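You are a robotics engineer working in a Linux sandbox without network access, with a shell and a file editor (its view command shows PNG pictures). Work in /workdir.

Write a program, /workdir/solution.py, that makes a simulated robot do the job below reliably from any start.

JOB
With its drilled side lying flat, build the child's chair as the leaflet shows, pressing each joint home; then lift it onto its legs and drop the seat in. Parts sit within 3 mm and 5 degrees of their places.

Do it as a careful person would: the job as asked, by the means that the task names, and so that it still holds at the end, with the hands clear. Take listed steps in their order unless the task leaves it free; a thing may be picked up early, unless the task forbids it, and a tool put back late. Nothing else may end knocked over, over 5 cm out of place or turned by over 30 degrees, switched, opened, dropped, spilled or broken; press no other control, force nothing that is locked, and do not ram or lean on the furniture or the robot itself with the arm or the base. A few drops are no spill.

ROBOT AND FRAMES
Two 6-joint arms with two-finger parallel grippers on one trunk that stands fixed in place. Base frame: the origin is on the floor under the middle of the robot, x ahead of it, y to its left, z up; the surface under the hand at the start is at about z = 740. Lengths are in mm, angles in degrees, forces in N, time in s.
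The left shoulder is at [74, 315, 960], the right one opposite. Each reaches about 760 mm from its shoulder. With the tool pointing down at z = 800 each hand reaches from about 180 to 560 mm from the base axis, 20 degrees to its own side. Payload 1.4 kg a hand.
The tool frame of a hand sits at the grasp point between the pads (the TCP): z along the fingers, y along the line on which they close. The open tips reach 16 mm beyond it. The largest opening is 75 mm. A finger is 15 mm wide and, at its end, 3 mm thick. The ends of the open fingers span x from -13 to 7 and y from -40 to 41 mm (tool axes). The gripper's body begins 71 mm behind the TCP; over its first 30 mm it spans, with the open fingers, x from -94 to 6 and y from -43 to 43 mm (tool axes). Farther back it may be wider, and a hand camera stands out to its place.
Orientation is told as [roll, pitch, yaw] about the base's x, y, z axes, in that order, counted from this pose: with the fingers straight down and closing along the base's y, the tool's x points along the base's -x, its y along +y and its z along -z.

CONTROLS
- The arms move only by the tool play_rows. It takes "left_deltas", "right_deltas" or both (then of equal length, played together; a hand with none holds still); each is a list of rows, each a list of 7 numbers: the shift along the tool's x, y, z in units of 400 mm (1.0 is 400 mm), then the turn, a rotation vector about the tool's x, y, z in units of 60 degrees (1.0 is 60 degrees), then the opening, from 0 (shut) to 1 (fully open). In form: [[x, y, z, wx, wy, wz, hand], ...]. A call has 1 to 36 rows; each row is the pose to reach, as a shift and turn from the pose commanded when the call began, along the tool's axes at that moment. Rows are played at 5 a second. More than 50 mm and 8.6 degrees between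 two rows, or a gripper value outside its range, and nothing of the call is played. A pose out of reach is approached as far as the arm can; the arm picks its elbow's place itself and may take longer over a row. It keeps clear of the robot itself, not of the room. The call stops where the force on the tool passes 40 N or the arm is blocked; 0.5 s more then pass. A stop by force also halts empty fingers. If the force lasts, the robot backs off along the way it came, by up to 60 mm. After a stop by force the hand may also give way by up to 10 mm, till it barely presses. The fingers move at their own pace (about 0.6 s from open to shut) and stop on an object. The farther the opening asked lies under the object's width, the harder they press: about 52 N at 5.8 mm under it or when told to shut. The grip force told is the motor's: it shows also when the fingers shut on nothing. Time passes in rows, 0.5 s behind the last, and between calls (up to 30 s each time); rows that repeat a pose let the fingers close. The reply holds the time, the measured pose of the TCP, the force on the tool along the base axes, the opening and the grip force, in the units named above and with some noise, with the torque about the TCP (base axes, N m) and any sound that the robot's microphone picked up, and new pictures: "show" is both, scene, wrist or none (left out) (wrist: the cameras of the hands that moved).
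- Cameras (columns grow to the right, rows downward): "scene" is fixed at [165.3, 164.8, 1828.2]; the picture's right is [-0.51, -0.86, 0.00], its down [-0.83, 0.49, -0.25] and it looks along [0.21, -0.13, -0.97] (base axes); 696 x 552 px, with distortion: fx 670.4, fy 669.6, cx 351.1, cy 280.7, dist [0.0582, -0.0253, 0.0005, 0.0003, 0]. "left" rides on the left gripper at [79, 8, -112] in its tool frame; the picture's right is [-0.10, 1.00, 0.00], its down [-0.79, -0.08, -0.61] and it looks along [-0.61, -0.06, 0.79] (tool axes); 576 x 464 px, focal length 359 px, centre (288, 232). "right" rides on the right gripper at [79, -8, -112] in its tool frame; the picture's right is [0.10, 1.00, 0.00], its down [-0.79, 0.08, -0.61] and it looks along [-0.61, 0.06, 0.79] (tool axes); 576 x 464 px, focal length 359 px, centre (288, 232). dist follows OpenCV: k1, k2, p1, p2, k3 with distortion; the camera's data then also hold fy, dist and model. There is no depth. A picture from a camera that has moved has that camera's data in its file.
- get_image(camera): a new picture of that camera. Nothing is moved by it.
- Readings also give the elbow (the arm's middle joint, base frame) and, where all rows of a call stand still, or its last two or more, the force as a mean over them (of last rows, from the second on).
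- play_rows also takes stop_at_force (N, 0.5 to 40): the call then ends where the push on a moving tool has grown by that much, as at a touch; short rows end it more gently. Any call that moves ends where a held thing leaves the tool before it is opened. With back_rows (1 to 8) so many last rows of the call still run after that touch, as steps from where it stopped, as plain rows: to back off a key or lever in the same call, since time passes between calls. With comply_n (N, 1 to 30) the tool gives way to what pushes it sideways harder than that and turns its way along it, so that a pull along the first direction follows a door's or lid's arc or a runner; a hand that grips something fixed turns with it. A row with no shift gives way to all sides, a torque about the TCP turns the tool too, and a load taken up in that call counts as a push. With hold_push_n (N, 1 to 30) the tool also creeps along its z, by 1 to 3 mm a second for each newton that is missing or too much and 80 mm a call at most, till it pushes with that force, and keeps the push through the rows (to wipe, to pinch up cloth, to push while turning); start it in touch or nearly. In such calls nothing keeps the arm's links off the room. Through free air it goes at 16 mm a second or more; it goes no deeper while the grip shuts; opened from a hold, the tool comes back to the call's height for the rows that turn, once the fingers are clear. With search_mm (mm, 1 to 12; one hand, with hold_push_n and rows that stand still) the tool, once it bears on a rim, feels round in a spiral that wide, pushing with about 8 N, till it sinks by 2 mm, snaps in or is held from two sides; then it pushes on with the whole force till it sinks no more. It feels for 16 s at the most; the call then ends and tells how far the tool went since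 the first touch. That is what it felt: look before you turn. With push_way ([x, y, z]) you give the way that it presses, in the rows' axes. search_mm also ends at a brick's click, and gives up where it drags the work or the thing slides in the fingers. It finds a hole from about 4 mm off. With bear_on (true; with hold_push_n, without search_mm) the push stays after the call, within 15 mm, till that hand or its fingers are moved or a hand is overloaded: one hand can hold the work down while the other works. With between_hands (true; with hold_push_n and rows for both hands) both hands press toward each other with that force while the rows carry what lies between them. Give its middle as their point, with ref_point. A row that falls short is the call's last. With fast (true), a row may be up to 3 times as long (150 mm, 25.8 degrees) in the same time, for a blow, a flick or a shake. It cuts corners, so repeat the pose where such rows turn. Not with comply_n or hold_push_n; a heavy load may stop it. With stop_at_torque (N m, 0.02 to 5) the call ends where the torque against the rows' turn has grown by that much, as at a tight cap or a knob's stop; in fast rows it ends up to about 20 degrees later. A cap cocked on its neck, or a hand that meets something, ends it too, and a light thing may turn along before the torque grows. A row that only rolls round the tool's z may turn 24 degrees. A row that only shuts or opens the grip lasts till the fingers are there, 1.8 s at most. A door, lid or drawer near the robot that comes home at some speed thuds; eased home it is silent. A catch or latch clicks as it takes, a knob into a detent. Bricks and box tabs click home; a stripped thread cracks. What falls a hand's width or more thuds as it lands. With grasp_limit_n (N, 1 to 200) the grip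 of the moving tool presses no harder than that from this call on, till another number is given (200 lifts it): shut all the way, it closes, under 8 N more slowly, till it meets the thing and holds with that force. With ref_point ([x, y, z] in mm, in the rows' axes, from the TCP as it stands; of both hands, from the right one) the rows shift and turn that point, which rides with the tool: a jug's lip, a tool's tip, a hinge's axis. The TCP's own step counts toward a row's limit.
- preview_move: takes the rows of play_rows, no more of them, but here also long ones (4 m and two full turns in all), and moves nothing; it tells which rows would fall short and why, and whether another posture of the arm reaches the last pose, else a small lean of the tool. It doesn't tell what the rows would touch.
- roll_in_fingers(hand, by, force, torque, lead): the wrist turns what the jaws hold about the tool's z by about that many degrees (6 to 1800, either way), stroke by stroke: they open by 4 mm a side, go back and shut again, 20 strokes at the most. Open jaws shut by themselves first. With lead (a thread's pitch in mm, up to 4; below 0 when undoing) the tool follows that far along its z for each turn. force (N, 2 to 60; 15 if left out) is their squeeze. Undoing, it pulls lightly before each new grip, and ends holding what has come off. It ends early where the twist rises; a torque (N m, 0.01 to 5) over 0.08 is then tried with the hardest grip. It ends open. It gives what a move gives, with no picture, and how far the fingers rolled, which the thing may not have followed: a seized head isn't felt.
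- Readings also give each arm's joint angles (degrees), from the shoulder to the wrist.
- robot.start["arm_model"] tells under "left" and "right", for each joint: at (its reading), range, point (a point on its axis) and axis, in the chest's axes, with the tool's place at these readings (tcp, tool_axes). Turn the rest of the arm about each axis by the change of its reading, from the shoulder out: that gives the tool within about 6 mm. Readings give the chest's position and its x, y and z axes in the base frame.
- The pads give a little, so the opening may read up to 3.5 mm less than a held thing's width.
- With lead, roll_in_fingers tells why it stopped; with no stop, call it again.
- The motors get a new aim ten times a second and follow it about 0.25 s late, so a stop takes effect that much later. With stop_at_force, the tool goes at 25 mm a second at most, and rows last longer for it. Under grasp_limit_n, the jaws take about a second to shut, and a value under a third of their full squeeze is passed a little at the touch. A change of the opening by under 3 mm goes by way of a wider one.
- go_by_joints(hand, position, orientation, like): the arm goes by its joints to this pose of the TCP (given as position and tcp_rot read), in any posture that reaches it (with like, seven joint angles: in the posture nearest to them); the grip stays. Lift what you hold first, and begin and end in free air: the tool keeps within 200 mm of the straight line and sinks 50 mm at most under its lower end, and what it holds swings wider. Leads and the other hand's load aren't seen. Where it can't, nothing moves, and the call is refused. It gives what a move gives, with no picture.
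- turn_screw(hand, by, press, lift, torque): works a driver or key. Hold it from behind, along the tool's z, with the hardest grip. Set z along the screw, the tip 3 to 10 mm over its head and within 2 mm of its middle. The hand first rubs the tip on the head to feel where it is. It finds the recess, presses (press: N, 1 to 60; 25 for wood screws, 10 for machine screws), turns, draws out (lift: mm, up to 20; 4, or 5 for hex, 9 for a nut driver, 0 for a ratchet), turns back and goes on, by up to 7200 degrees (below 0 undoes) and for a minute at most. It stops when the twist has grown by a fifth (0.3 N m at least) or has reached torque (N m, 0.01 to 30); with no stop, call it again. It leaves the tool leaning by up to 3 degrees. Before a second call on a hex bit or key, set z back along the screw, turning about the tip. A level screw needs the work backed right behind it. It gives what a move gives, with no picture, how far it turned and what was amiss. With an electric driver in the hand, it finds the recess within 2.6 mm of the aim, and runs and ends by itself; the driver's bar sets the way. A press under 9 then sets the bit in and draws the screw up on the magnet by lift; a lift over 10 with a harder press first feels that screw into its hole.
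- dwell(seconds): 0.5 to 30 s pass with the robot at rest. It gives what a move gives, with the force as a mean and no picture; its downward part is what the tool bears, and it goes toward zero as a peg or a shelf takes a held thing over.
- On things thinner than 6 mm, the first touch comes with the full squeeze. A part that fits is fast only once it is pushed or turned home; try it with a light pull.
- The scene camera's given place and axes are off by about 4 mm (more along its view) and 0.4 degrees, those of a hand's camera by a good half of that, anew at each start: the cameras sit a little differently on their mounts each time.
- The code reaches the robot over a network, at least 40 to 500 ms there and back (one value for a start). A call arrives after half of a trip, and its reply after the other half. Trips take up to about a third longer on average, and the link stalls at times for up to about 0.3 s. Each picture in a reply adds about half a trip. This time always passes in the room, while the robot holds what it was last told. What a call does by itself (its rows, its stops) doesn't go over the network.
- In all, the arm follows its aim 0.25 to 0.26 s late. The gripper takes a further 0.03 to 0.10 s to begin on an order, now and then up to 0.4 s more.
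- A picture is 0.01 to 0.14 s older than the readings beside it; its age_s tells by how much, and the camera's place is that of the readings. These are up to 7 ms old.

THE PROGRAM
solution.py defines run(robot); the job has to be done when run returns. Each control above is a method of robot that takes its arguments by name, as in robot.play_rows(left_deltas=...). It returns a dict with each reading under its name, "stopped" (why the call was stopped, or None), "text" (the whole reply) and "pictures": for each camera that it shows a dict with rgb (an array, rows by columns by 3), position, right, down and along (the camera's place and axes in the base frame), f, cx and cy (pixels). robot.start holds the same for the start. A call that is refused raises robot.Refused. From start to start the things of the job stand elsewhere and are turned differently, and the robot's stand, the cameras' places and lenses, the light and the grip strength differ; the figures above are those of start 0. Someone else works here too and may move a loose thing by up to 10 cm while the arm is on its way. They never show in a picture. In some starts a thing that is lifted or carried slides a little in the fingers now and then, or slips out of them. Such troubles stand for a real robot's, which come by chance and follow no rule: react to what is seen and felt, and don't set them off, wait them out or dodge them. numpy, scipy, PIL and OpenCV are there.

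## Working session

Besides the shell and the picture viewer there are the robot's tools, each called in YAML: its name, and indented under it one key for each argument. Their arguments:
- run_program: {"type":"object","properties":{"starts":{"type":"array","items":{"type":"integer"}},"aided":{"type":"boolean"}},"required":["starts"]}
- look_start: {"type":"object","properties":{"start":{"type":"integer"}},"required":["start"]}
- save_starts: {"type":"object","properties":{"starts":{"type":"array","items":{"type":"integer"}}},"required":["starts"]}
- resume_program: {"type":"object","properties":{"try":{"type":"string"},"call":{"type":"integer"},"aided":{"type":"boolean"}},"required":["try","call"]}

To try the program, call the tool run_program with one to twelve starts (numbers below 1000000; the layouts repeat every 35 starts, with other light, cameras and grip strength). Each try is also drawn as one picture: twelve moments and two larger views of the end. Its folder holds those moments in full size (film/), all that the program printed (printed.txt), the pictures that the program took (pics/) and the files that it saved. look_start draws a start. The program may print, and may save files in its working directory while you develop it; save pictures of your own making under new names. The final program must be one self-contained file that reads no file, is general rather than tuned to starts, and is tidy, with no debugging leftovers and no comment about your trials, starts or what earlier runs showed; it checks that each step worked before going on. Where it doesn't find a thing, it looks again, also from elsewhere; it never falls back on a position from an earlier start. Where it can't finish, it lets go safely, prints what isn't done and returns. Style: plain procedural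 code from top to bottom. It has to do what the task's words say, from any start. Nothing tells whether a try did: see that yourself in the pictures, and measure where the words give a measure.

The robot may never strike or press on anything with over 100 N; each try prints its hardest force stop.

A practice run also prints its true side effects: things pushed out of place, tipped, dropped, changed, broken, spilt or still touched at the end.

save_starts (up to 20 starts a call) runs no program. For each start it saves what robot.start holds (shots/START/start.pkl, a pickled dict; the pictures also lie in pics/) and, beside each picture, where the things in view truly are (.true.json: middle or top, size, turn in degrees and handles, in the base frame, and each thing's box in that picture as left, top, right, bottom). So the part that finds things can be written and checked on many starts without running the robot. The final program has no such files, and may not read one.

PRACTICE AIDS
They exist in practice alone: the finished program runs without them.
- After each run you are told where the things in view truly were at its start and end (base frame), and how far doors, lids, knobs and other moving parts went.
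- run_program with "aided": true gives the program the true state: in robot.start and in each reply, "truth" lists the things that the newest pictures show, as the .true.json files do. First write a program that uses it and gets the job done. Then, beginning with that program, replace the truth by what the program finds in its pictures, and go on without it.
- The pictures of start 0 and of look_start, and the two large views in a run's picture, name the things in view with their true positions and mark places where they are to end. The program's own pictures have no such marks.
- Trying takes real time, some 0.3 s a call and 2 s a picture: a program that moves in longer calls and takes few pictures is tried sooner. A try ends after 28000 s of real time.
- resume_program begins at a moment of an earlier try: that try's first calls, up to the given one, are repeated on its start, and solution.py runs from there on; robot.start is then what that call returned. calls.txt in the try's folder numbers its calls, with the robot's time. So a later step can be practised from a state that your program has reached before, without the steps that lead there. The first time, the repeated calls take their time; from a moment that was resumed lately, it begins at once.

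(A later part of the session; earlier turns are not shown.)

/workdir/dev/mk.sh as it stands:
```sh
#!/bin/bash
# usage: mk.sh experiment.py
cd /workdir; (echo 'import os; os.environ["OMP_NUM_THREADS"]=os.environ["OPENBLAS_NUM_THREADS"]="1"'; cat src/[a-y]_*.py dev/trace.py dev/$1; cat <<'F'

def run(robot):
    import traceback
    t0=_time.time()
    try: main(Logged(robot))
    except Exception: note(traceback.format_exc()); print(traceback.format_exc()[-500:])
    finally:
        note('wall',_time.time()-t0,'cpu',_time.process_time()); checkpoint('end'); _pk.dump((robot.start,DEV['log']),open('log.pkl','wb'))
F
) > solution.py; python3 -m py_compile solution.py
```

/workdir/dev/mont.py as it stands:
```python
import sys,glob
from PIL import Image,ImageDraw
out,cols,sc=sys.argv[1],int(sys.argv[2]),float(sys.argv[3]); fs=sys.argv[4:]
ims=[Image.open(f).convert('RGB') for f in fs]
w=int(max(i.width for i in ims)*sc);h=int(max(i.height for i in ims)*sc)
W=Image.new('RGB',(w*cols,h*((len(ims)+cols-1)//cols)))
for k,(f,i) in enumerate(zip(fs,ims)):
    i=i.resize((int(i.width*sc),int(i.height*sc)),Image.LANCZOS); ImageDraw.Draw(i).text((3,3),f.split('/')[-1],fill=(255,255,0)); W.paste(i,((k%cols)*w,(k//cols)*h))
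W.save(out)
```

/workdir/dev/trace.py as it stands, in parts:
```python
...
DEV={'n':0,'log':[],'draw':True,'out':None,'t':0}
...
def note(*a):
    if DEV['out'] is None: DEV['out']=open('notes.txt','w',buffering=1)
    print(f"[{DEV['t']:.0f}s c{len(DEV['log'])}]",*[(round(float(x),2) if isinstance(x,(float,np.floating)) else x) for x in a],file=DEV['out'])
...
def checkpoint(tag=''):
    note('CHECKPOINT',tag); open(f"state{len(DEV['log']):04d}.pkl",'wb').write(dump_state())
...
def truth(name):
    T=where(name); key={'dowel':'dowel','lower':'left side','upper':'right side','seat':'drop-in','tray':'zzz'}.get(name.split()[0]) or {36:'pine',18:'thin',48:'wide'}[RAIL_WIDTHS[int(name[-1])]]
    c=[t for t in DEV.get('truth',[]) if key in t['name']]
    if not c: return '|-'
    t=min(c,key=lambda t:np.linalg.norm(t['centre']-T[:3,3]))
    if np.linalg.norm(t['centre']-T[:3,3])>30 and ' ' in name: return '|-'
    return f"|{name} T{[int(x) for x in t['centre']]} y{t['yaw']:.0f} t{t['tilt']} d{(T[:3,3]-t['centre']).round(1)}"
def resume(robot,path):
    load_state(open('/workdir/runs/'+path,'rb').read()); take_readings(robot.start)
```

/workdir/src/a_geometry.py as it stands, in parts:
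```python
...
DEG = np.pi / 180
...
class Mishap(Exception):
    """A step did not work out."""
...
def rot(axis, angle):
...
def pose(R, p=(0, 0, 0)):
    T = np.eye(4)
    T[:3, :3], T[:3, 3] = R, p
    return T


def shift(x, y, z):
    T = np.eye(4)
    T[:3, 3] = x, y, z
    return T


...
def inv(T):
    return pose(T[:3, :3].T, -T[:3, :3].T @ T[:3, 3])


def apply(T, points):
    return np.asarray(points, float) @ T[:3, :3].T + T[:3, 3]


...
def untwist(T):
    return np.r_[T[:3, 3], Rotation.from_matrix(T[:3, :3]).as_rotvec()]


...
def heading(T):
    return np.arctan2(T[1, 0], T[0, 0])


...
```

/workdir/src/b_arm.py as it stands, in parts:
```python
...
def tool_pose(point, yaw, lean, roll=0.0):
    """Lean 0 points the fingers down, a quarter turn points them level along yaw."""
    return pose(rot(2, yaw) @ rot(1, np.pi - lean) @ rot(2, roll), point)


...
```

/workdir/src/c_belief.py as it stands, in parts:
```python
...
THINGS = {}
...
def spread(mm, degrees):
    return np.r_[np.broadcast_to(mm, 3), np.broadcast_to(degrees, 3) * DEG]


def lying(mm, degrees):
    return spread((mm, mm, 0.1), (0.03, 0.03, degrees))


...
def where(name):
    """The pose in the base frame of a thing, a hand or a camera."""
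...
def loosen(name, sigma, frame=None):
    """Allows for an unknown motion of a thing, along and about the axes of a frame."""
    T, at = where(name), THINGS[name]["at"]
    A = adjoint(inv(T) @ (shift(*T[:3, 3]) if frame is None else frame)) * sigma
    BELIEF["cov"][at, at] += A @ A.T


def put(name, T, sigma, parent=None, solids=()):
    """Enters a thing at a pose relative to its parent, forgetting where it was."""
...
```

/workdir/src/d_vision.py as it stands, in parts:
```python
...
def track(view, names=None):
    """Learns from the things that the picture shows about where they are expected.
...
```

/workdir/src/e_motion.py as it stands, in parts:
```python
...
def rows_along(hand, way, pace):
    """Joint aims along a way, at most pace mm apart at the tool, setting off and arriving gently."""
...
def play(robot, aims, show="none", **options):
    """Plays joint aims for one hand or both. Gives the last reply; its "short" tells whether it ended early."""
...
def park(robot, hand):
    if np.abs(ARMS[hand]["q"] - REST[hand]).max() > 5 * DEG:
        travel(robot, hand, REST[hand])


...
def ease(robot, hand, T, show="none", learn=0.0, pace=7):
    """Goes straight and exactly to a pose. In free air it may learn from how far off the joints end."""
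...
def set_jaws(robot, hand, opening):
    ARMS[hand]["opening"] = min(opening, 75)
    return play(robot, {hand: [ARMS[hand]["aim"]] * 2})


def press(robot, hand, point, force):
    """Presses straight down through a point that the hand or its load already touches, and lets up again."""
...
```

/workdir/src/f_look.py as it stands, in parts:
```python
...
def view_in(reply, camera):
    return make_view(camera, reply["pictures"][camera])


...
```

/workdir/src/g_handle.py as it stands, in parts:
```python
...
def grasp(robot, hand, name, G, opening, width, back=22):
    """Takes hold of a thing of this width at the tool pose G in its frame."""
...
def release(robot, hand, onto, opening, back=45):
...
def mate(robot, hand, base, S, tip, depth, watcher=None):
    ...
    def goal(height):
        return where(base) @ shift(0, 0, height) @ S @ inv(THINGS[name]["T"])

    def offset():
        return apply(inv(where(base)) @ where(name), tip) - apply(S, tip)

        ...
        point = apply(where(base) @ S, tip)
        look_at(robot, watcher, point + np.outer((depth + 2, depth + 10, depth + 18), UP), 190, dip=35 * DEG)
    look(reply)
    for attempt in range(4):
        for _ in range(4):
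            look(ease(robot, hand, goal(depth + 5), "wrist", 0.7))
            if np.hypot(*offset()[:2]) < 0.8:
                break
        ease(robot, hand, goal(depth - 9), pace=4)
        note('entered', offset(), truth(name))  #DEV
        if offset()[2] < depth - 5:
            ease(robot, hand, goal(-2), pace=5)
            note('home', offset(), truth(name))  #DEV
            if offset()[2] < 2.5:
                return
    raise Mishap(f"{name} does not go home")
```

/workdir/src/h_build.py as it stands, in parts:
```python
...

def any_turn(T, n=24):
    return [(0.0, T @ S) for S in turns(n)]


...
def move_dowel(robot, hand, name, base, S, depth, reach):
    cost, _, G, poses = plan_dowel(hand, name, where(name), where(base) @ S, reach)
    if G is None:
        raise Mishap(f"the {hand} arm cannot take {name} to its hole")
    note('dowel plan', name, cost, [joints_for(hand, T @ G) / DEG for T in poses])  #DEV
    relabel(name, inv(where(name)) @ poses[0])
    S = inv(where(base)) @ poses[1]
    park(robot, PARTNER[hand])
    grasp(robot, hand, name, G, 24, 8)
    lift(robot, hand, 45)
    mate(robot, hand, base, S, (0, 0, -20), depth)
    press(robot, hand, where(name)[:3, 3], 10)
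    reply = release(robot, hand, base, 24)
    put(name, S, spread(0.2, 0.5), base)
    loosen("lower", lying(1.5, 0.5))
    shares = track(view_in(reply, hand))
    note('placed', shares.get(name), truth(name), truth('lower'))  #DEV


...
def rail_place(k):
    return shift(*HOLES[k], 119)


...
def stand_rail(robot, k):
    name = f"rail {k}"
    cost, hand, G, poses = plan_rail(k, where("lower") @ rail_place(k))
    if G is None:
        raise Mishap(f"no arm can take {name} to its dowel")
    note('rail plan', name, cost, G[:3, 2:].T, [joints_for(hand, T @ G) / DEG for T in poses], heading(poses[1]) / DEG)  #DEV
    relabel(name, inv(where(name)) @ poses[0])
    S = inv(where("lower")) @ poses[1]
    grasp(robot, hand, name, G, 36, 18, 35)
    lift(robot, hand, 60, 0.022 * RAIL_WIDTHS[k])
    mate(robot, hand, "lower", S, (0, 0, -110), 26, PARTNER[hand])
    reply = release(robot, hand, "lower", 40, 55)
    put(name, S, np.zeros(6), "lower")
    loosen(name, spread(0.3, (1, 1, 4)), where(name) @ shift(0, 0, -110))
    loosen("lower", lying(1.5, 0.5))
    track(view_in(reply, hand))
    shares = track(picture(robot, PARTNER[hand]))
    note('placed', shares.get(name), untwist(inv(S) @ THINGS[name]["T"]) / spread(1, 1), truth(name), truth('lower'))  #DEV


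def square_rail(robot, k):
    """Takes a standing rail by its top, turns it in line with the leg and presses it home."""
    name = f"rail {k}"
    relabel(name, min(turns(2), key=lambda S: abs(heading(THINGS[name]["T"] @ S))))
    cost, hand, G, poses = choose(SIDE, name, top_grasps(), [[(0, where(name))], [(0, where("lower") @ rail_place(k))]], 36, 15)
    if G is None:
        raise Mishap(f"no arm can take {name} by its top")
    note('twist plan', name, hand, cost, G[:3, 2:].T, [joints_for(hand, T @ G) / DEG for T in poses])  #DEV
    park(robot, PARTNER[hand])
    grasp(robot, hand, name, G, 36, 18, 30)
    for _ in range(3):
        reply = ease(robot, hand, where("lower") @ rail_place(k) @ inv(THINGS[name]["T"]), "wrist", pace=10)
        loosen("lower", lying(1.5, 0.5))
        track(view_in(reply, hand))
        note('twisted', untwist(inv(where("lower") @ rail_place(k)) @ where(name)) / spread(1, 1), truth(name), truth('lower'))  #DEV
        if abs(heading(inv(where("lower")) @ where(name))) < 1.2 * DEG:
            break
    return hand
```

```bash
cd /workdir; tail -2 runs/012_start0/calls.txt | cut -c1-100; python3 - <<'E'
p='/workdir/src/g_handle.py'; s=open(p).read()
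i=s.index('        ease(robot, hand, goal(depth - 9), pace=4)'); j=s.index('    raise Mishap(f"{name} does not go home")')
s=s[:i]+'''        for height in (depth - 11, -2, -5):
            ease(robot, hand, goal(max(height, offset()[2] - 18)), pace=5)
            note('entered', offset(), truth(name))  #DEV
            if offset()[2] < 2:
                return
            if offset()[2] > depth - 1:
                break
'''+s[j:]
open(p,'w').write(s)
E
cat > dev/e9.py <<'E'
def main(robot):
    resume(robot,'012_start0/state0096.pkl')
    for k in (0,):
        park(robot,'left')
        stand_rail(robot,k); checkpoint('stood')
        h=square_rail(robot,k); checkpoint('squared'); n=f'rail {k}'
        A=where(h)
        for F in (0,10,20,30,36):
            r=press(robot,h,where(n)[:3,3],F); note('pressed',F,r['short'])
            r=ease(robot,h,shift(0,0,12)@A,'both'); note('pull',truth(n),truth('lower'))
            r=ease(robot,h,A,'both'); note('back',truth(n),truth('lower'))
E
dev/mk.sh e9.py
```

```text
103 281.2 s play_rows
104 283.4 s play_rows
```

resume_program:
  try: "012_start0"
  call: 104
  aided: true

```text
start 0: the program ran to its end; ended at 388 s after 43 calls; force stops 0; side effects: chair seat rail2 is still touched; picture: runs/013_start0/film.png
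truly, at the start (base frame, mm): left side frame middle [422.0, 3.0, 749.0], turned -87.0 degrees; chair dowel middle [449.0, 378.0, 765.0], turned -90.0 degrees; chair dowel middle [449.0, 346.0, 765.0], turned -90.0 degrees; chair dowel middle [449.0, 314.0, 765.0], turned -90.0 degrees; chair dowel middle [449.0, 282.0, 765.0], turned -90.0 degrees; chair dowel middle [494.0, 378.0, 765.0], turned -90.0 degrees; chair dowel middle [494.0, 346.0, 765.0], turned -90.0 degrees; chair dowel middle [494.0, 314.0, 765.0], turned -90.0 degrees; chair dowel middle [494.0, 282.0, 765.0], turned -90.0 degrees; chair dowel middle [539.0, 378.0, 765.0], turned -90.0 degrees; chair dowel middle [539.0, 346.0, 765.0], turned -90.0 degrees; chair dowel middle [539.0, 314.0, 765.0], turned -90.0 degrees; chair dowel middle [539.0, 282.0, 765.0], turned -90.0 degrees; drop-in seat middle [575.0, -280.0, 797.0], turned -90.0 degrees; pine seat rail middle [303.0, -159.0, 758.0], turned -93.0 degrees; pine seat rail middle [302.0, -206.0, 758.0], turned -87.0 degrees
truly, at the end (base frame, mm): left side frame middle [423.0, 0.0, 749.0], turned -87.0 degrees; chair dowel middle [400.0, -97.0, 764.0], turned -177.0 degrees; chair dowel middle [513.0, -92.0, 764.0], turned -147.0 degrees; chair dowel middle [596.0, -88.0, 764.0], turned -103.0 degrees; chair dowel middle [494.0, 378.0, 765.0], turned -90.0 degrees; chair dowel middle [494.0, 346.0, 765.0], turned -90.0 degrees; chair dowel middle [313.0, -101.0, 764.0], turned -147.0 degrees; chair dowel middle [539.0, 378.0, 765.0], turned -90.0 degrees; chair dowel middle [539.0, 346.0, 765.0], turned -90.0 degrees; chair dowel middle [539.0, 314.0, 765.0], turned -90.0 degrees; chair dowel middle [539.0, 282.0, 765.0], turned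 -90.0 degrees; drop-in seat middle [575.0, -280.0, 797.0], turned -90.0 degrees; pine seat rail middle [303.0, -159.0, 758.0], turned -93.0 degrees; pine seat rail middle [391.0, 95.0, 868.0], turned -88.0 degrees; thin stretcher middle [327.0, -255.0, 749.0], turned -95.0 degrees; thin stretcher middle [338.0, -304.0, 749.0], turned -92.0 degrees
lay_rows(show=show if first + 36 >= longest else "none", **deltas, **options)
  File "solution.py", line 1451, in f
    r=getattr(s.r,k)(**kw); DEV['t']=r.get('time',DEV['t']); DEV['log'].append((k,kw,{a:b for a,b in r.items() if a!='pictures'}))
           ~~~~~~~~~~~~^^
Refused: row 10 steps farther than a row can; nothing moved
```

```bash
cd /workdir; grep -v " ease " runs/013_start0/notes.txt | cut -c1-230 | head -70
```

```text
[288s c1] rail plan rail 0 0.58 [[ 1.    0.   -0.09]
 [-2.    0.   30.  ]] [array([ 16.41,  33.97, 115.8 ,  33.16,  -2.4 ,  15.3 ]), array([ 67.36,  37.82, 115.47, -53.05,  63.5 ,  13.08])] 2.59
[292s c2]   view 1 right 9 rail 1:0.68
[295s c3]   view 2 right 8 rail 2:0.62
[302s c6] grasped rail 0 17.3 |rail 0 T[302, -206, 758] y-87 t90 d[ 0.3 -1.5  0.1]
[304s c7]   view 3 right 9 rail 0:1.00
[311s c8]   view 4 right 1 rail 0:1.00
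[316s c9]   view 5 right 1 rail 0:1.00
[316s c10]   view 6 left 10 rail 0:0.99 dowel 2:0.50
[316s c10] look [-1.13  0.27 50.26] [0.79 1.42 0.72] 0.99 0.99 |rail 0 T[392, 95, 917] y-87 t179 d[-0.3 -1.9  1.1] |lower T[423, 0, 749] y-87 t0 d[ 0.5 -1.4 -0.1]
[319s c11]   view 7 right 1 rail 0:1.00
[319s c12]   view 8 left 10 rail 0:0.99 dowel 2:0.50
[319s c12] look [ 1.01 -0.92 31.47] [0.63 1.02 0.56] 0.99 0.98 |rail 0 T[392, 95, 899] y-87 t179 d[ 0.5 -2.7  0.3] |lower T[423, 0, 749] y-87 t0 d[ 0.5 -1.4 -0.1]
[322s c13]   view 9 right 1 rail 0:1.00
[322s c14]   view 10 left 10 rail 0:1.00 dowel 2:0.50
[322s c14] look [-0.31 -0.74 29.99] [0.55 0.89 0.52] 1.0 0.99 |rail 0 T[391, 95, 897] y-87 t179 d[ 0.2 -1.7  0.8] |lower T[423, 0, 749] y-87 t0 d[ 0.5 -1.4 -0.1]
[324s c15]   view 11 right 1 rail 0:1.00
[324s c16]   view 12 left 10 rail 4:0.68 rail 0:0.99 dowel 2:0.64
[324s c16] look [ 0.93  0.51 31.86] [0.53 0.87 0.52] 0.99 0.99 |rail 0 T[392, 95, 899] y-88 t180 d[-0.2 -1.8  0.7] |lower T[423, 0, 749] y-87 t0 d[ 0.5 -1.4 -0.1]
[327s c17]   view 13 right 1 rail 0:1.00
[327s c18]   view 14 left 10 rail 0:0.97 dowel 2:0.57
[327s c18] look [ 1.03 -0.52 30.5 ] [0.5  0.8  0.48] 0.97 0.99 |rail 0 T[392, 95, 898] y-87 t179 d[ 0.2 -1.8  0.3] |lower T[423, 0, 749] y-87 t0 d[ 0.5 -1.4 -0.1]
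[330s c19] entered [ 0.55 -1.54 14.12] |rail 0 T[391, 95, 881] y-88 t179 d[ 1.  -2.8  0.9]
[332s c20] entered [0.86 1.05 1.24] |rail 0 T[392, 96, 869] y-88 t180 d[-0.2 -2.1  0.1]
[336s c22]   view 15 right 1 
[336s c23]   view 16 left 9 
[336s c23] placed 0.98 [0.44 0.04 0.03 0.03 0.08 0.34] |rail 0 T[392, 95, 868] y-88 t180 d[-0.1 -1.6 -0.1] |lower T[423, 0, 749] y-87 t0 d[ 0.6 -1.5 -0.1]
[336s c23] CHECKPOINT stood
[336s c23] twist plan rail 0 left 0.2 [[  0.34   0.    -0.94]
 [  0.     0.   102.  ]] [array([-33.4 ,  17.75,  85.5 ,  58.89, -11.55, -36.03]), array([-33.45,  17.53,  85.82,  58.65, -11.49, -35.74])]
[346s c25]   view 17 left 14 
[349s c26]   view 18 left 13 tray:0.64
[355s c29] grasped rail 0 17.3 |rail 0 T[392, 95, 868] y-88 t180 d[-0.1 -1.5 -0.1]
[357s c30]   view 19 left 13 tray:0.60 rail 0:1.00
[357s c30] twisted [ 0.36 -0.09  0.35 -0.05 -0.11  0.03] |rail 0 T[392, 95, 868] y-88 t180 d[-0.5 -1.5  0.2] |lower T[423, 0, 749] y-87 t0 d[ 0.5 -1.1 -0.1]
[357s c30] CHECKPOINT squared
[361s c31] pressed 0 False
[363s c32] pull |rail 0 T[390, 96, 878] y-88 t180 d[ 0.1 -1.9 -0.3] |lower T[423, 0, 749] y-87 t0 d[ 0.5 -1.1 -0.1]
[365s c33] back |rail 0 T[391, 96, 868] y-88 t180 d[-0.5 -1.9  0. ] |lower T[423, 0, 749] y-87 t0 d[ 0.5 -1.1 -0.1]
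[368s c34] pressed 10 False
[370s c35] pull |rail 0 T[390, 96, 878] y-88 t180 d[ 0.7 -1.7 -0. ] |lower T[423, 0, 749] y-87 t0 d[ 0.5 -1.1 -0.1]
[373s c36] back |rail 0 T[391, 95, 868] y-88 t180 d[-0.2 -1.2  0.2] |lower T[423, 0, 749] y-87 t0 d[ 0.5 -1.1 -0.1]
[376s c37] pressed 20 False
[378s c38] pull |rail 0 T[391, 95, 878] y-88 t180 d[ 0.1 -0.9 -0.3] |lower T[423, 0, 749] y-87 t0 d[ 0.5 -1.1 -0.1]
[380s c39] back |rail 0 T[391, 95, 868] y-87 t180 d[-0.4 -1.6  0.1] |lower T[423, 0, 749] y-87 t0 d[ 0.5 -1.1 -0.1]
[383s c40] pressed 30 False
[385s c41] pull |rail 0 T[390, 96, 878] y-88 t180 d[ 0.7 -1.6  0.6] |lower T[423, 0, 749] y-87 t0 d[ 0.5 -1.1 -0.1]
[387s c42] back |rail 0 T[391, 95, 868] y-88 t180 d[ 0.5 -1.  -0.1] |lower T[423, 0, 749] y-87 t0 d[ 0.5 -1.1 -0.1]
[387s c42] Traceback (most recent call last):
  File "solution.py", line 1481, in run
    try: main(Logged(robot))
         ~~~~^^^^^^^^^^^^^^^
  File "solution.py", line 1474, in main
    r=press(robot,h,where(n)[:3,3],F); note('pressed',F,r['short'])
  File "solution.py", line 986, in press
    return play(robot, {hand: [arm["aim"] + give * s for s in (0.25, 0.5, 0.75, 1, 1, 1, 1, 1, 0.7, 0.35, 0)]})
  File "solution.py", line 915, in play
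    reply = robot.play_rows(show=show if first + 36 >= longest else "none", **deltas, **options)
  File "solution.py", line 1451, in f
    r=getattr(s.r,k)(**kw); DEV['t']=r.get('time',DEV['t']); DEV['log'].append((k,kw,{a:b for a,b in r.items() if a!='pictures'}))
           ~~~~~~~~~~~~^^
Refused: row 10 steps farther than a row can; nothing moved

[387s c42] wall 161.89 cpu 7.87
[387s c42] CHECKPOINT end
```

View /workdir/runs/013_start0/film.png

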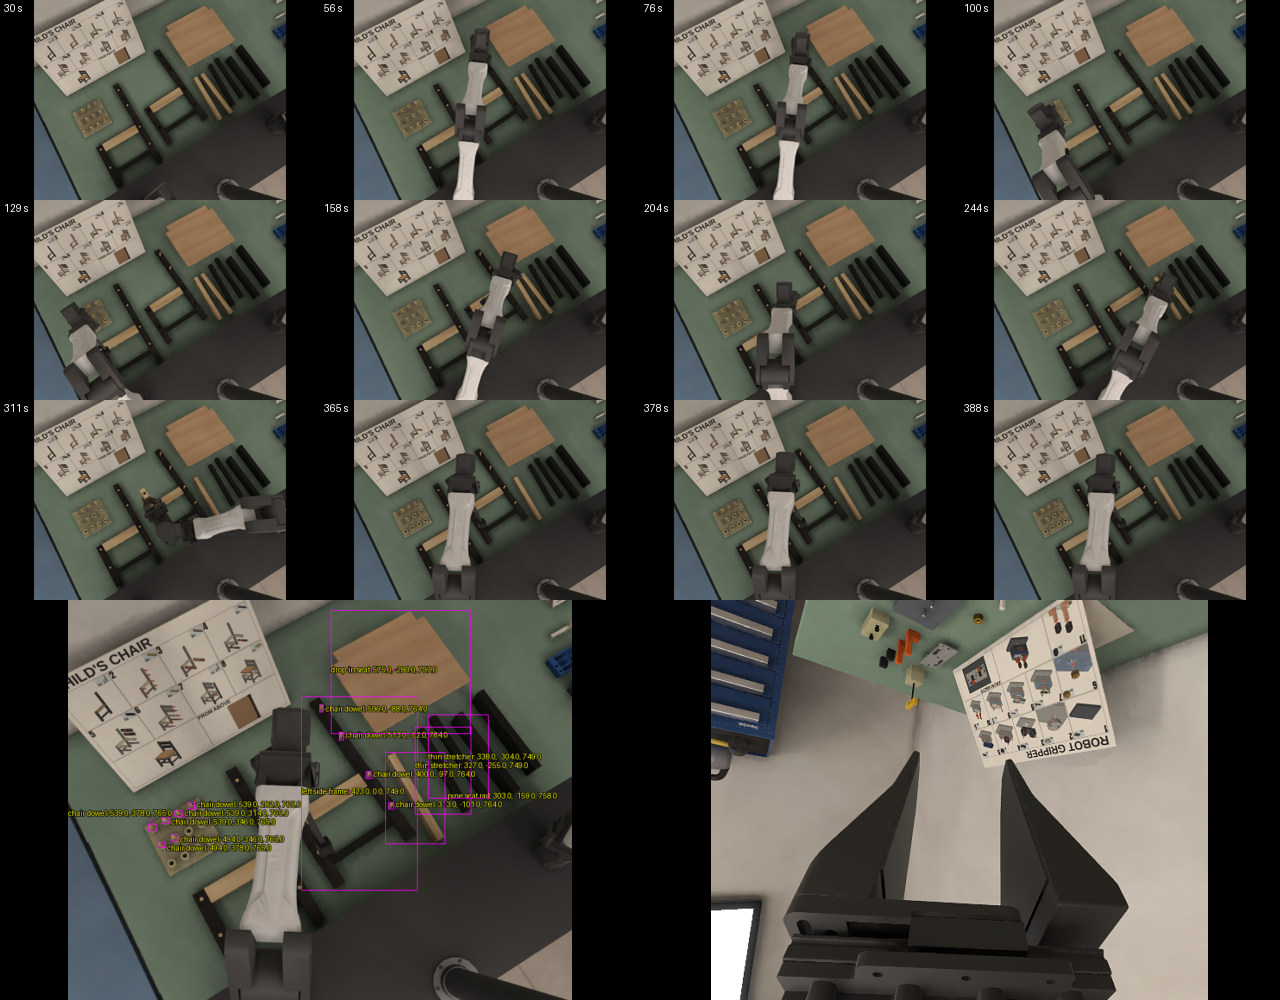

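```bash
cd /workdir; python3 - <<'E'
p='/workdir/src/e_motion.py'; s=open(p).read()
i=s.index('    return play(robot, {hand: [arm["aim"] + give * s')
s=s[:i]+'''    rest = arm["aim"]
    rows = list(rows_along(hand, [rest, rest + give], 25))
    play(robot, {hand: rows + rows[-1:] * 5})
    felt = arm["force"][2]
    note('press', force, arm['force'], where(hand)[:3, 3])  #DEV
    play(robot, {hand: rows_along(hand, [arm["aim"], rest], 30)})
    return felt


'''
open(p,'w').write(s)
E
cat > dev/e9.py <<'E'
def main(robot):
    resume(robot,'013_start0/state0030.pkl'); h='left'; n='rail 0'
    A=where(h); G=inv(THINGS[n]['T'])
    def pull():
        A=where(h)
        r=ease(robot,h,shift(0,0,12)@A,'both'); note('pull',truth(n),truth('lower'))
        r=ease(robot,h,A,'both'); note('back',truth(n),truth('lower'))
    for F in (25,36,42):
        press(robot,h,where(n)[:3,3],F); pull()
    track(view_in(release(robot,h,'lower',36),h)); set_jaws(robot,h,0)
    def tip(z): return where(n)@tool_pose((11,0,110+z),0,20*DEG)@shift(-7,0,-16)
    ease(robot,h,tip(10),learn=.8); ease(robot,h,tip(4),learn=.8); ease(robot,h,tip(-5))
    for F in (20,33): press(robot,h,apply(where(h),(7,0,16)),F)
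    track(view_in(ease(robot,h,tip(30),'wrist'),h)); set_jaws(robot,h,36)
    grasp(robot,h,n,G,36,18,30); pull()
E
dev/mk.sh e9.py
```

```text
(no output)
```

resume_program:
  try: "013_start0"
  call: 134
  aided: true

```text
start 0: the program ran to its end; ended at 429 s after 31 calls; force stops 0; side effects: chair seat rail2 is still touched; picture: runs/014_start0/film.png
truly, at the start (base frame, mm): left side frame middle [422.0, 3.0, 749.0], turned -87.0 degrees; chair dowel middle [449.0, 378.0, 765.0], turned -90.0 degrees; chair dowel middle [449.0, 346.0, 765.0], turned -90.0 degrees; chair dowel middle [449.0, 314.0, 765.0], turned -90.0 degrees; chair dowel middle [449.0, 282.0, 765.0], turned -90.0 degrees; chair dowel middle [494.0, 378.0, 765.0], turned -90.0 degrees; chair dowel middle [494.0, 346.0, 765.0], turned -90.0 degrees; chair dowel middle [494.0, 314.0, 765.0], turned -90.0 degrees; chair dowel middle [494.0, 282.0, 765.0], turned -90.0 degrees; chair dowel middle [539.0, 378.0, 765.0], turned -90.0 degrees; chair dowel middle [539.0, 346.0, 765.0], turned -90.0 degrees; chair dowel middle [539.0, 314.0, 765.0], turned -90.0 degrees; chair dowel middle [539.0, 282.0, 765.0], turned -90.0 degrees; drop-in seat middle [575.0, -280.0, 797.0], turned -90.0 degrees; pine seat rail middle [303.0, -159.0, 758.0], turned -93.0 degrees; pine seat rail middle [302.0, -206.0, 758.0], turned -87.0 degrees
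truly, at the end (base frame, mm): left side frame middle [421.0, 2.0, 749.0], turned -87.0 degrees; chair dowel middle [399.0, -96.0, 764.0], turned -177.0 degrees; chair dowel middle [512.0, -90.0, 764.0], turned -147.0 degrees; chair dowel middle [595.0, -85.0, 764.0], turned -102.0 degrees; chair dowel middle [494.0, 378.0, 765.0], turned -90.0 degrees; chair dowel middle [494.0, 346.0, 765.0], turned -90.0 degrees; chair dowel middle [302.0, 92.0, 764.0], turned -132.0 degrees; chair dowel middle [312.0, -100.0, 764.0], turned -147.0 degrees; chair dowel middle [539.0, 378.0, 765.0], turned -90.0 degrees; chair dowel middle [539.0, 346.0, 765.0], turned -90.0 degrees; chair dowel middle [539.0, 314.0, 765.0], turned -90.0 degrees; chair dowel middle [539.0, 282.0, 765.0], turned -90.0 degrees; drop-in seat middle [575.0, -280.0, 797.0], turned -90.0 degrees; pine seat rail middle [303.0, -159.0, 758.0], turned -93.0 degrees; pine seat rail middle [387.0, 97.0, 868.0], turned -87.0 degrees; thin stretcher middle [327.0, -255.0, 749.0], turned -95.0 degrees
```

```bash
cd /workdir; cat runs/014_start0/notes.txt | sed 's/\] \[.*bias.* F/] F/' | cut -c1-200 | head -70
```

```text
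[360s c1] press 25 [ 0.51 -0.36 22.78] [388.12  95.14 963.64]
[365s c3] ease left [-0.28 -0.23 -1.95] F [-0.6  1.6 -2.2]
[365s c3] pull |rail 0 T[391, 95, 878] y-88 t180 d[-0.1 -1.7 -0.1] |lower T[423, 0, 749] y-87 t0 d[ 0.5 -1.1 -0.1]
[367s c4] ease left [-0.79  0.23  0.08] F [-1.8  0.5 -1.5]
[367s c4] back |rail 0 T[391, 95, 868] y-88 t180 d[-0.4 -1.4 -0. ] |lower T[423, 0, 749] y-87 t0 d[ 0.5 -1.1 -0.1]
[370s c5] press 36 [ 0.46 -0.31 31.27] [386.53  95.78 958.27]
[375s c7] ease left [-0.1   0.45 -2.28] F [ 0.4  0.1 -0.9]
[375s c7] pull |rail 0 T[390, 96, 878] y-88 t180 d[ 0.4 -1.7 -0. ] |lower T[423, 0, 749] y-87 t0 d[ 0.5 -1.1 -0.1]
[377s c8] ease left [-0.36 -0.22 -0.08] F [ 5.2 -3.3  3.8]
[377s c8] back |rail 0 T[390, 95, 868] y-88 t180 d[ 0.2 -1.8  0.2] |lower T[423, 0, 749] y-87 t0 d[ 0.5 -1.1 -0.1]
[380s c9]    >> stopped in row 13 (left hand): the arm was blocked; the commanded pose is now the measured one
[380s c9] press 42 [-0.19  0.83 36.36] [390.93  93.83 968.38]
[383s c11] ease left [  1.45  -0.76 -10.34] F [ 4.7 -3.1  1.5]
[383s c11] pull |rail 0 T[390, 96, 869] y-87 t179 d[-0.2 -1.9 -0.1] |lower T[422, 2, 749] y-87 t0 d[ 1.5 -3.1 -0.1]
[386s c12] ease left [-1.45  1.37  0.28] F [-2.5  2.   2.9]
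[386s c12] back |rail 0 T[389, 97, 868] y-88 t179 d[-0.8 -1.4 -0.5] |lower T[422, 2, 749] y-87 t0 d[ 1.5 -3.1 -0.1]
[390s c14]   view 1 left 14 lower:0.43 dowel 0:0.22 dowel 1:0.41
[394s c16] ease left [-3.71  0.84 -8.75] F [ 4.3 -2.7  2.2]
[396s c17] ease left [-0.32  0.19 -3.54] F [ 1.  -1.1  0.1]
[398s c18] ease left [ 2.67 -0.59  5.6 ] F [ 1.9 -1.5  3.3]
[401s c19] press 20 [-0.96  0.22 20.32] [399.22  97.84 990.79]
[406s c21] press 33 [ 0.39  0.13 30.6 ] [397.47  98.96 983.68]
[412s c23] ease left [ 0.29  0.47 -0.45] F [-2.8  1.6 -1.5]
[412s c23]   view 2 left 13 lower:0.11 tray:0.58 dowel 0:0.26 dowel 1:0.33
[415s c25]   view 3 left 14 tray:0.69
[418s c26] ease left [ 0.68  0.02 -0.4 ] F [ 1.5 -0.4 -1.3]
[418s c26]   view 4 left 14 tray:0.63
[421s c27] ease left [-1.57 -0.22 -0.37] F [ 0.5 -1.   0.8]
[423s c28] ease left [-0.49 -0.06 -0.23] F [ 0.4  0.  -0.7]
[424s c29] grasped rail 0 17.3 |rail 0 T[388, 97, 868] y-87 t180 d[-2.7 -1.4 -0.9]
[426s c30] ease left [-0.2  -0.31 -1.88] F [ 3.6 -2.5  1.2]
[426s c30] pull |rail 0 T[387, 97, 878] y-87 t180 d[-2.3 -1.6 -0.8] |lower T[421, 2, 749] y-87 t0 d[ 0.8 -2.  -0.1]
[428s c31] ease left [-0.19 -0.42  0.1 ] F [-3.6  3.9 -3.8]
[428s c31] back |rail 0 T[387, 97, 868] y-87 t180 d[-1.9 -1.9 -0.8] |lower T[421, 2, 749] y-87 t0 d[ 0.8 -2.  -0.1]
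[428s c31] wall 125.1 cpu 2.52
[428s c31] CHECKPOINT end
```

```bash
cd /workdir; python3 - <<'E'
p='/workdir/src/h_build.py'; s=open(p).read()
s=s.replace('''            break
    return hand
''','''            break
    press(robot, hand, where(name)[:3, 3], PRESS)
    reply = release(robot, hand, "lower", 36)
    unsettle(name)
    shares = track(view_in(reply, hand))
    note('squared', shares.get(name), untwist(inv(rail_place(k)) @ THINGS[name]["T"]) / spread(1, 1), truth(name), truth('lower'))  #DEV
''')
s=s.replace('''    put(name, S, np.zeros(6), "lower")
    loosen(name, spread(0.3, (1, 1, 4)), where(name) @ shift(0, 0, -110))
    loosen("lower", lying(1.5, 0.5))
''','''    unsettle(name)
''')
s=s.replace('''    put(name, S, spread(0.2, 0.5), base)
    loosen("lower", lying(1.5, 0.5))
''','''    put(name, S, spread(0.2, 0.5), base)
    unsettle(base)
''')
s=s.replace('''def any_turn(T, n=24):''','''PRESS = 20


def unsettle(name):
    """Allows for the play of a standing rail, and for the frame under it having slid."""
    if name != "lower":
        put(name, rail_place(int(name[-1])) @ pose(rot(2, heading(THINGS[name]["T"]))), spread((0.8, 0.8, 0.2), (0.2, 0.2, 3)), "lower")
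    loosen("lower", lying(2.5, 0.8))


def any_turn(T, n=24):''')
open(p,'w').write(s)
E
cat > dev/e9.py <<'E'
def main(robot):
    resume(robot,'013_start0/state0023.pkl')
    for k in (0,1,2,3,5,4):
        park(robot,'left')
        if k: stand_rail(robot,k); checkpoint('stood')
        square_rail(robot,k); checkpoint('squared')
E
dev/mk.sh e9.py
```

```text
(no output)
```

resume_program:
  try: "013_start0"
  call: 127
  aided: true

```text
start 0: the program ran to its end; ended at 669 s after 123 calls; force stops 0; side effects: none; picture: runs/015_start0/film.png
truly, at the start (base frame, mm): left side frame middle [422.0, 3.0, 749.0], turned -87.0 degrees; chair dowel middle [449.0, 378.0, 765.0], turned -90.0 degrees; chair dowel middle [449.0, 346.0, 765.0], turned -90.0 degrees; chair dowel middle [449.0, 314.0, 765.0], turned -90.0 degrees; chair dowel middle [449.0, 282.0, 765.0], turned -90.0 degrees; chair dowel middle [494.0, 378.0, 765.0], turned -90.0 degrees; chair dowel middle [494.0, 346.0, 765.0], turned -90.0 degrees; chair dowel middle [494.0, 314.0, 765.0], turned -90.0 degrees; chair dowel middle [494.0, 282.0, 765.0], turned -90.0 degrees; chair dowel middle [539.0, 378.0, 765.0], turned -90.0 degrees; chair dowel middle [539.0, 346.0, 765.0], turned -90.0 degrees; chair dowel middle [539.0, 314.0, 765.0], turned -90.0 degrees; chair dowel middle [539.0, 282.0, 765.0], turned -90.0 degrees; drop-in seat middle [575.0, -280.0, 797.0], turned -90.0 degrees; pine seat rail middle [303.0, -159.0, 758.0], turned -93.0 degrees; pine seat rail middle [302.0, -206.0, 758.0], turned -87.0 degrees
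truly, at the end (base frame, mm): left side frame middle [424.0, 0.0, 749.0], turned -87.0 degrees; chair dowel middle [513.0, -92.0, 764.0], turned -147.0 degrees; chair dowel middle [494.0, 378.0, 765.0], turned -90.0 degrees; chair dowel middle [494.0, 346.0, 765.0], turned -90.0 degrees; chair dowel middle [539.0, 378.0, 765.0], turned -90.0 degrees; chair dowel middle [539.0, 346.0, 765.0], turned -90.0 degrees; chair dowel middle [539.0, 314.0, 765.0], turned -90.0 degrees; chair dowel middle [539.0, 282.0, 765.0], turned -90.0 degrees; drop-in seat middle [575.0, -280.0, 797.0], turned -90.0 degrees; pine seat rail middle [400.0, -97.0, 868.0], turned -87.0 degrees; pine seat rail middle [391.0, 94.0, 868.0], turned -87.0 degrees; thin stretcher middle [305.0, 92.0, 868.0], turned -87.0 degrees; thin stretcher middle [313.0, -101.0, 868.0], turned -87.0 degrees; wide back rail middle [596.0, -88.0, 868.0], turned -58.0 degrees; wide back rail middle [326.0, -424.0, 764.0], turned -90.0 degrees; right side frame middle [376.0, 262.0, 749.0], turned -90.0 degrees
ent call last):
  File "solution.py", line 1494, in run
    try: main(Logged(robot))
         ~~~~^^^^^^^^^^^^^^^
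  File "solution.py", line 1489, in main
    square_rail(robot,k); checkpoint('squared')
    ~~~~~~~~~~~^^^^^^^^^
  File "solution.py", line 1419, in square_rail
    grasp(robot, hand, name, G, 36, 18, 30)
    ~~~~~^^^^^^^^^^^^^^^^^^^^^^^^^^^^^^^^^^
  File "solution.py", line 1232, in grasp
    raise Mishap(f"{name} is not where it was")
<run_path>.Mishap: rail 5 is not where it was
```

```bash
cd /workdir; cat runs/015_start0/notes.txt | grep -v -E " ease |view|^ \[" | cut -c1-200 | head -120
```

```text
[340s c1] twist plan rail 0 left 0.2 [[  0.34   0.    -0.94]
[358s c6] grasped rail 0 17.3 |rail 0 T[392, 95, 868] y-88 t180 d[-0.1 -1.7 -0.1]
[360s c7] twisted [-0.57 -0.95  0.03  0.07  0.4  -0.43] |rail 0 T[391, 94, 868] y-87 t180 d[-0.2 -1.3 -0.1] |lower T[423, 0, 749] y-87 t0 d[ 0.6 -1.  -0.1]
[363s c8] press 20 [-0.18  0.67 17.88] [389.19  93.78 964.91]
[368s c11] squared 1.0 [-0.08 -0.79  0.01  0.07 -0.   -0.49] |rail 0 T[391, 94, 868] y-87 t180 d[ 0.1 -1.5 -0.1] |lower T[423, 0, 749] y-87 t0 d[ 0.7 -1.3 -0.1]
[368s c11] CHECKPOINT squared
[372s c12] rail plan rail 1 0.57 [[ 0.97  0.   -0.26]
[384s c16] grasped rail 1 17.3 |rail 1 T[303, -159, 758] y-93 t90 d[ 0.1 -2.1  0.2]
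[399s c20] look [ 1.78  0.58 50.09] [0.59 0.9  0.37] 0.96 0.85 |rail 1 T[401, -96, 918] y-87 t180 d[ 0.1 -2.5  0.2] |lower T[423, 0, 749] y-87 t0 d[ 0.3 -1.4  0. ]
[402s c22] look [ 0.89  0.28 30.93] [0.45 0.69 0.3 ] 0.94 0.84 |rail 1 T[400, -96, 899] y-87 t180 d[ 0.8 -2.7  0.1] |lower T[423, 0, 749] y-87 t0 d[ 0.3 -1.3  0. ]
[405s c24] look [-0.58  1.   31.29] [0.39 0.64 0.27] 0.94 0.85 |rail 1 T[399, -95, 899] y-88 t179 d[ 0.1 -2.1  0.4] |lower T[423, 0, 749] y-87 t0 d[ 0.3 -1.2  0. ]
[407s c26] look [ 0.53 -0.18 32.09] [0.36 0.6  0.25] 0.93 0.85 |rail 1 T[400, -96, 900] y-88 t180 d[-0.5 -2.5  0.2] |lower T[423, 0, 749] y-87 t0 d[ 0.2 -1.2  0. ]
[410s c27] entered [ 0.46  0.85 15.44] |rail 1 T[400, -95, 884] y-88 t180 d[-0.2 -2.5 -0.4]
[413s c28] entered [ 0.88  0.18 -0.13] |rail 1 T[400, -97, 868] y-88 t180 d[ 0.1 -1.5 -0. ]
[416s c31] placed 1.0 [-0.02 -0.05 -0.08  0.07 -0.02 -0.55] |rail 1 T[400, -97, 868] y-88 t180 d[-0.3 -1.4  0. ] |lower T[423, 0, 749] y-87 t0 d[ 0.4 -1.3  0. ]
[416s c31] CHECKPOINT stood
[416s c31] twist plan rail 1 right 0.2 [[  0.34   0.    -0.94]
[434s c36] grasped rail 1 17.3 |rail 1 T[400, -97, 868] y-88 t180 d[-0.6 -1.8  0. ]
[436s c37] twisted [-1.11 -0.53 -0.04  0.16  0.22  0.2 ] |rail 1 T[400, -97, 868] y-88 t180 d[-1.7 -1.8  0.1] |lower T[423, 0, 749] y-87 t0 d[ 0.2 -1.2  0.1]
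[440s c38] press 20 [-0.5  -0.03 18.36] [ 396.71 -100.28  966.99]
[445s c41] squared 1.0 [-0.24 -0.42 -0.03 -0.07 -0.01 -0.57] |rail 1 T[400, -97, 868] y-87 t180 d[-0.8 -1.8  0.1] |lower T[423, 0, 749] y-87 t0 d[ 0.2 -1.3  0.1]
[445s c41] CHECKPOINT squared
[445s c41] rail plan rail 2 1.15 [[  0.97   0.    -0.26]
[458s c45] grasped rail 2 17.0 |rail 2 T[327, -255, 749] y-95 t90 d[-0.  -2.3 -0. ]
[473s c49] look [ 0.35  0.99 52.34] [0.37 0.49 0.44] 0.96 0.96 |- |lower T[423, 0, 749] y-87 t0 d[ 0.4 -1.4  0. ]
[476s c51] look [ 0.36 -1.48 32.2 ] [0.31 0.41 0.4 ] 0.93 0.98 |- |lower T[423, 0, 749] y-87 t0 d[ 0.3 -1.3  0.1]
[478s c53] look [ 0.36  0.22 31.25] [0.29 0.37 0.35] 0.97 0.98 |- |lower T[423, 0, 749] y-87 t0 d[ 0.3 -1.3  0.1]
[482s c54] entered [-0.   -0.37 14.4 ] |-
[484s c55] entered [1.47 1.51 0.17] |-
[488s c58] placed 0.97 [ 0.98 -0.22  0.02  0.01 -0.07 -0.89] |rail 2 T[305, 92, 868] y-27 t180 d[ 0.2 -1.3  0.2] |lower T[423, 0, 749] y-87 t0 d[ 0.4 -1.1  0.1]
[488s c58] CHECKPOINT stood
[488s c58] twist plan rail 2 right 0.36 [[  0.5    0.    -0.87]
[504s c63] grasped rail 2 17.0 |rail 2 T[305, 92, 868] y-27 t180 d[-0.6 -1.9  0.1]
[510s c64] twisted [-0.25 -0.12 -0.04  0.19  0.1   0.21] |rail 2 T[305, 92, 868] y-87 t180 d[-1.  -2.3  0.1] |lower T[423, 0, 749] y-87 t0 d[ 0.3 -1.   0. ]
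[513s c65] press 20 [-0.21 -0.02 18.15] [301.86  88.3  965.9 ]
[519s c68] squared 0.97 [-0.16  0.26 -0.01  0.01 -0.01 -0.42] |rail 2 T[305, 92, 868] y-87 t180 d[-1. -2.  0.] |lower T[423, 0, 749] y-87 t0 d[ 0.2 -1.2  0. ]
[519s c68] CHECKPOINT squared
[519s c68] rail plan rail 3 1.46 [[  0.91   0.    -0.42]
[535s c72] grasped rail 3 17.0 |-
[551s c76] look [ 1.38 -1.75 49.32] [0.21 0.27 0.53] 0.89 0.97 |- |lower T[423, 0, 749] y-87 t0 d[ 0.4 -1.2 -0.1]
[554s c78] look [-1.28  0.17 30.89] [0.18 0.23 0.47] 0.82 0.96 |- |lower T[423, 0, 749] y-87 t0 d[ 0.4 -1.3 -0.1]
[557s c80] look [-0.8   0.46 31.39] [0.16 0.2  0.42] 0.75 0.98 |- |lower T[423, 0, 749] y-87 t0 d[ 0.4 -1.2 -0.1]
[559s c82] look [ 0.13  0.01 31.06] [0.15 0.18 0.39] 0.8 0.99 |- |lower T[423, 0, 749] y-87 t0 d[ 0.4 -1.2 -0. ]
[562s c83] entered [ 0.49  0.01 15.44] |-
[565s c84] entered [0.09 1.15 0.97] |-
[568s c87] placed 0.85 [ 0.01  0.23  0.05 -0.   -0.01 -0.11] |- |lower T[424, 1, 749] y-87 t0 d[-0.3 -2.3 -0. ]
[568s c87] CHECKPOINT stood
[568s c87] twist plan rail 3 left 0.41 [[  0.64   0.    -0.77]
[586s c93] grasped rail 3 16.8 |-
[593s c94] twisted [ 0.33 -0.56  0.27  0.02  0.31  0.76] |- |lower T[424, 0, 749] y-87 t0 d[-0.4 -0.8 -0. ]
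[597s c95]    >> heard: snap
[597s c95] press 20 [ 0.86 -0.24 18.42] [ 311.41 -101.12  963.62]
[602s c98] squared 0.97 [-0.25 -0.1  -0.04 -0.   -0.02  0.85] |- |lower T[424, 0, 749] y-87 t0 d[-0.4 -0.8 -0. ]
[602s c98] CHECKPOINT squared
[608s c99] rail plan rail 5 0.65 [[ 1.    0.   -0.09]
[621s c104] grasped rail 5 17.3 |-
[638s c108] look [ 3.58 -2.25 53.25] [0.58 2.01 0.88] 0.85 1.0 |- |lower T[424, 0, 749] y-87 t0 d[-0.3 -0.3 -0. ]
[641s c110] look [ 0.51  1.26 34.07] [0.49 1.68 0.84] 0.94 1.0 |- |lower T[424, 0, 749] y-87 t0 d[-0.3 -0.5 -0. ]
[643s c112] look [-0.59 -0.97 28.69] [0.43 1.52 0.76] 0.95 1.0 |- |lower T[424, 0, 749] y-87 t0 d[-0.2 -0.6 -0. ]
[646s c114] look [ 1.37 -0.11 31.79] [0.42 1.43 0.73] 0.91 1.0 |- |lower T[424, 0, 749] y-87 t0 d[-0.2 -0.6 -0. ]
[648s c116] look [ 0.5   0.22 31.53] [0.4  1.37 0.7 ] 0.92 1.0 |- |lower T[424, 0, 749] y-87 t0 d[-0.2 -0.6 -0. ]
[651s c117] entered [ 1.25 -0.45 16.81] |-
[654s c118] entered [1.04 0.46 0.87] |-
[657s c121] placed 0.94 [ 0.37 -0.29  0.08  0.   -0.07  0.64] |- |lower T[424, 0, 749] y-87 t0 d[-0.  -0.5  0. ]
[657s c121] CHECKPOINT stood
[657s c121] twist plan rail 5 right 0.42 [[  0.64   0.    -0.77]
[669s c123] Traceback (most recent call last):
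  File "solution.py", line 1494, in run
    try: main(Logged(robot))
         ~~~~^^^^^^^^^^^^^^^
  File "solution.py", line 1489, in main
    square_rail(robot,k); checkpoint('squared')
    ~~~~~~~~~~~^^^^^^^^^
  File "solution.py", line 1419, in square_rail
    grasp(robot, hand, name, G, 36, 18, 30)
    ~~~~~^^^^^^^^^^^^^^^^^^^^^^^^^^^^^^^^^^
  File "solution.py", line 1232, in grasp
    raise Mishap(f"{name} is not where it was")
<run_path>.Mishap: rail 5 is not where it was

[669s c123] wall 575.15 cpu 31.73
[669s c123] CHECKPOINT end
```

```bash
cd /workdir; grep -H heard runs/*/notes.txt runs/*/printed.txt | cut -c1-160; python3 - <<'E'
import pickle
s,log=pickle.load(open('runs/015_start0/log.pkl','rb'))
seen=set()
for i,(k,kw,r) in enumerate(log):
    for t in r.get('truth') or []:
        if 'thin' in t['name'] or 'wide' in t['name']:
            key=(t['name'],tuple(t['centre']),t['yaw'],t['tilt'])
            if key not in seen and t['centre'][2]==868: seen.add(key); print(i+1,key)
print(log[94][2]['text'])
print(log[64][2]['text'])
E
```

```text
runs/015_start0/notes.txt:[597s c95]    >> heard: snap
58 ('thin stretcher', (305.0, 92.0, 868.0), -27.0, 180)
64 ('thin stretcher', (305.0, 92.0, 868.0), -87.0, 180)
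66 ('thin stretcher', (304.0, 92.0, 868.0), -87.0, 180)
time: 597.0
left_position: [308.1, -107.3, 969.5]
left_tcp_rot: [-2.9, -39.3, 5.8]
left_force: [0.5, 0.1, 18.1]
left_mean force: [0.86, -0.24, 18.42]
left_ft_torque: [-0.12, 0.02, -0.1]
left_finger_gap: 16.8
left_grip_force: 52.2
left_joint angles: [66.5, 34.5, 0.0, 65.0, 63.3, 125.9, 65.7]
left_elbow: [127.9, 144.9, 1178.0]
right_position: [186.0, -512.9, 1184.4]
right_tcp_rot: [0.1, -50.0, -59.7]
right_force: [1.5, -0.5, -0.1]
right_mean force: [0.58, -0.32, -0.32]
right_ft_torque: [-0.01, -0.03, 0.03]
right_finger_gap: 40.1
right_grip_force: 0.0
right_joint angles: [-59.3, -25.0, 0.0, 85.3, 69.7, 90.3, 0.3]
right_elbow: [13.0, -220.8, 1199.1]
left joints allow a turn about the tool's z of: [190.0, -50.0]
chest position: [-0.2, 0.0, 959.8]
chest axes: [[1.0, 0.0, 0.0002], [0.0, 1.0, -0.0001], [-0.0002, 0.0001, 1.0]]
heard: snap
time: 513.2
left_position: [184.6, 516.5, 1183.7]
left_tcp_rot: [-0.6, -50.1, 60.1]
left_force: [-0.1, -0.6, -0.3]
left_mean force: [0.81, 0.12, -0.73]
left_ft_torque: [0.05, -0.03, -0.01]
left_finger_gap: 36.2
left_grip_force: 0.1
left_joint angles: [-60.6, -24.8, 0.0, 85.5, 69.2, 89.0, -0.3]
left_elbow: [16.0, 221.0, 1200.0]
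right_position: [297.2, 98.6, 970.8]
right_tcp_rot: [3.4, -28.9, -0.1]
right_force: [0.0, -0.3, 18.8]
right_mean force: [-0.21, -0.02, 18.15]
right_ft_torque: [0.07, -0.03, -0.01]
right_finger_gap: 17.0
right_grip_force: 51.8
right_joint angles: [63.3, 32.6, 0.0, 65.2, 65.0, 113.8, 58.8]
right_elbow: [132.9, -155.0, 1182.1]
right joints allow a turn about the tool's z of: [60.0, -180.0]
chest position: [-0.2, -0.1, 959.8]
chest axes: [[1.0, 0.0, 0.0002], [0.0, 1.0, 0.0], [-0.0002, 0.0, 1.0]]
```

```bash
cd /workdir; grep view runs/015_start0/notes.txt | tail -3; ls runs/015_start0/v* | tail -4; python3 dev/mont.py v/m.png 2 0.8 $(ls runs/015_start0/v* | tail -4)
```

```text
[657s c120]   view 71 right 1 
[657s c121]   view 72 left 7 
[669s c123]   view 73 right 1 
runs/015_start0/v070_left.jpg
runs/015_start0/v071_right.jpg
runs/015_start0/v072_left.jpg
runs/015_start0/v073_right.jpg
```

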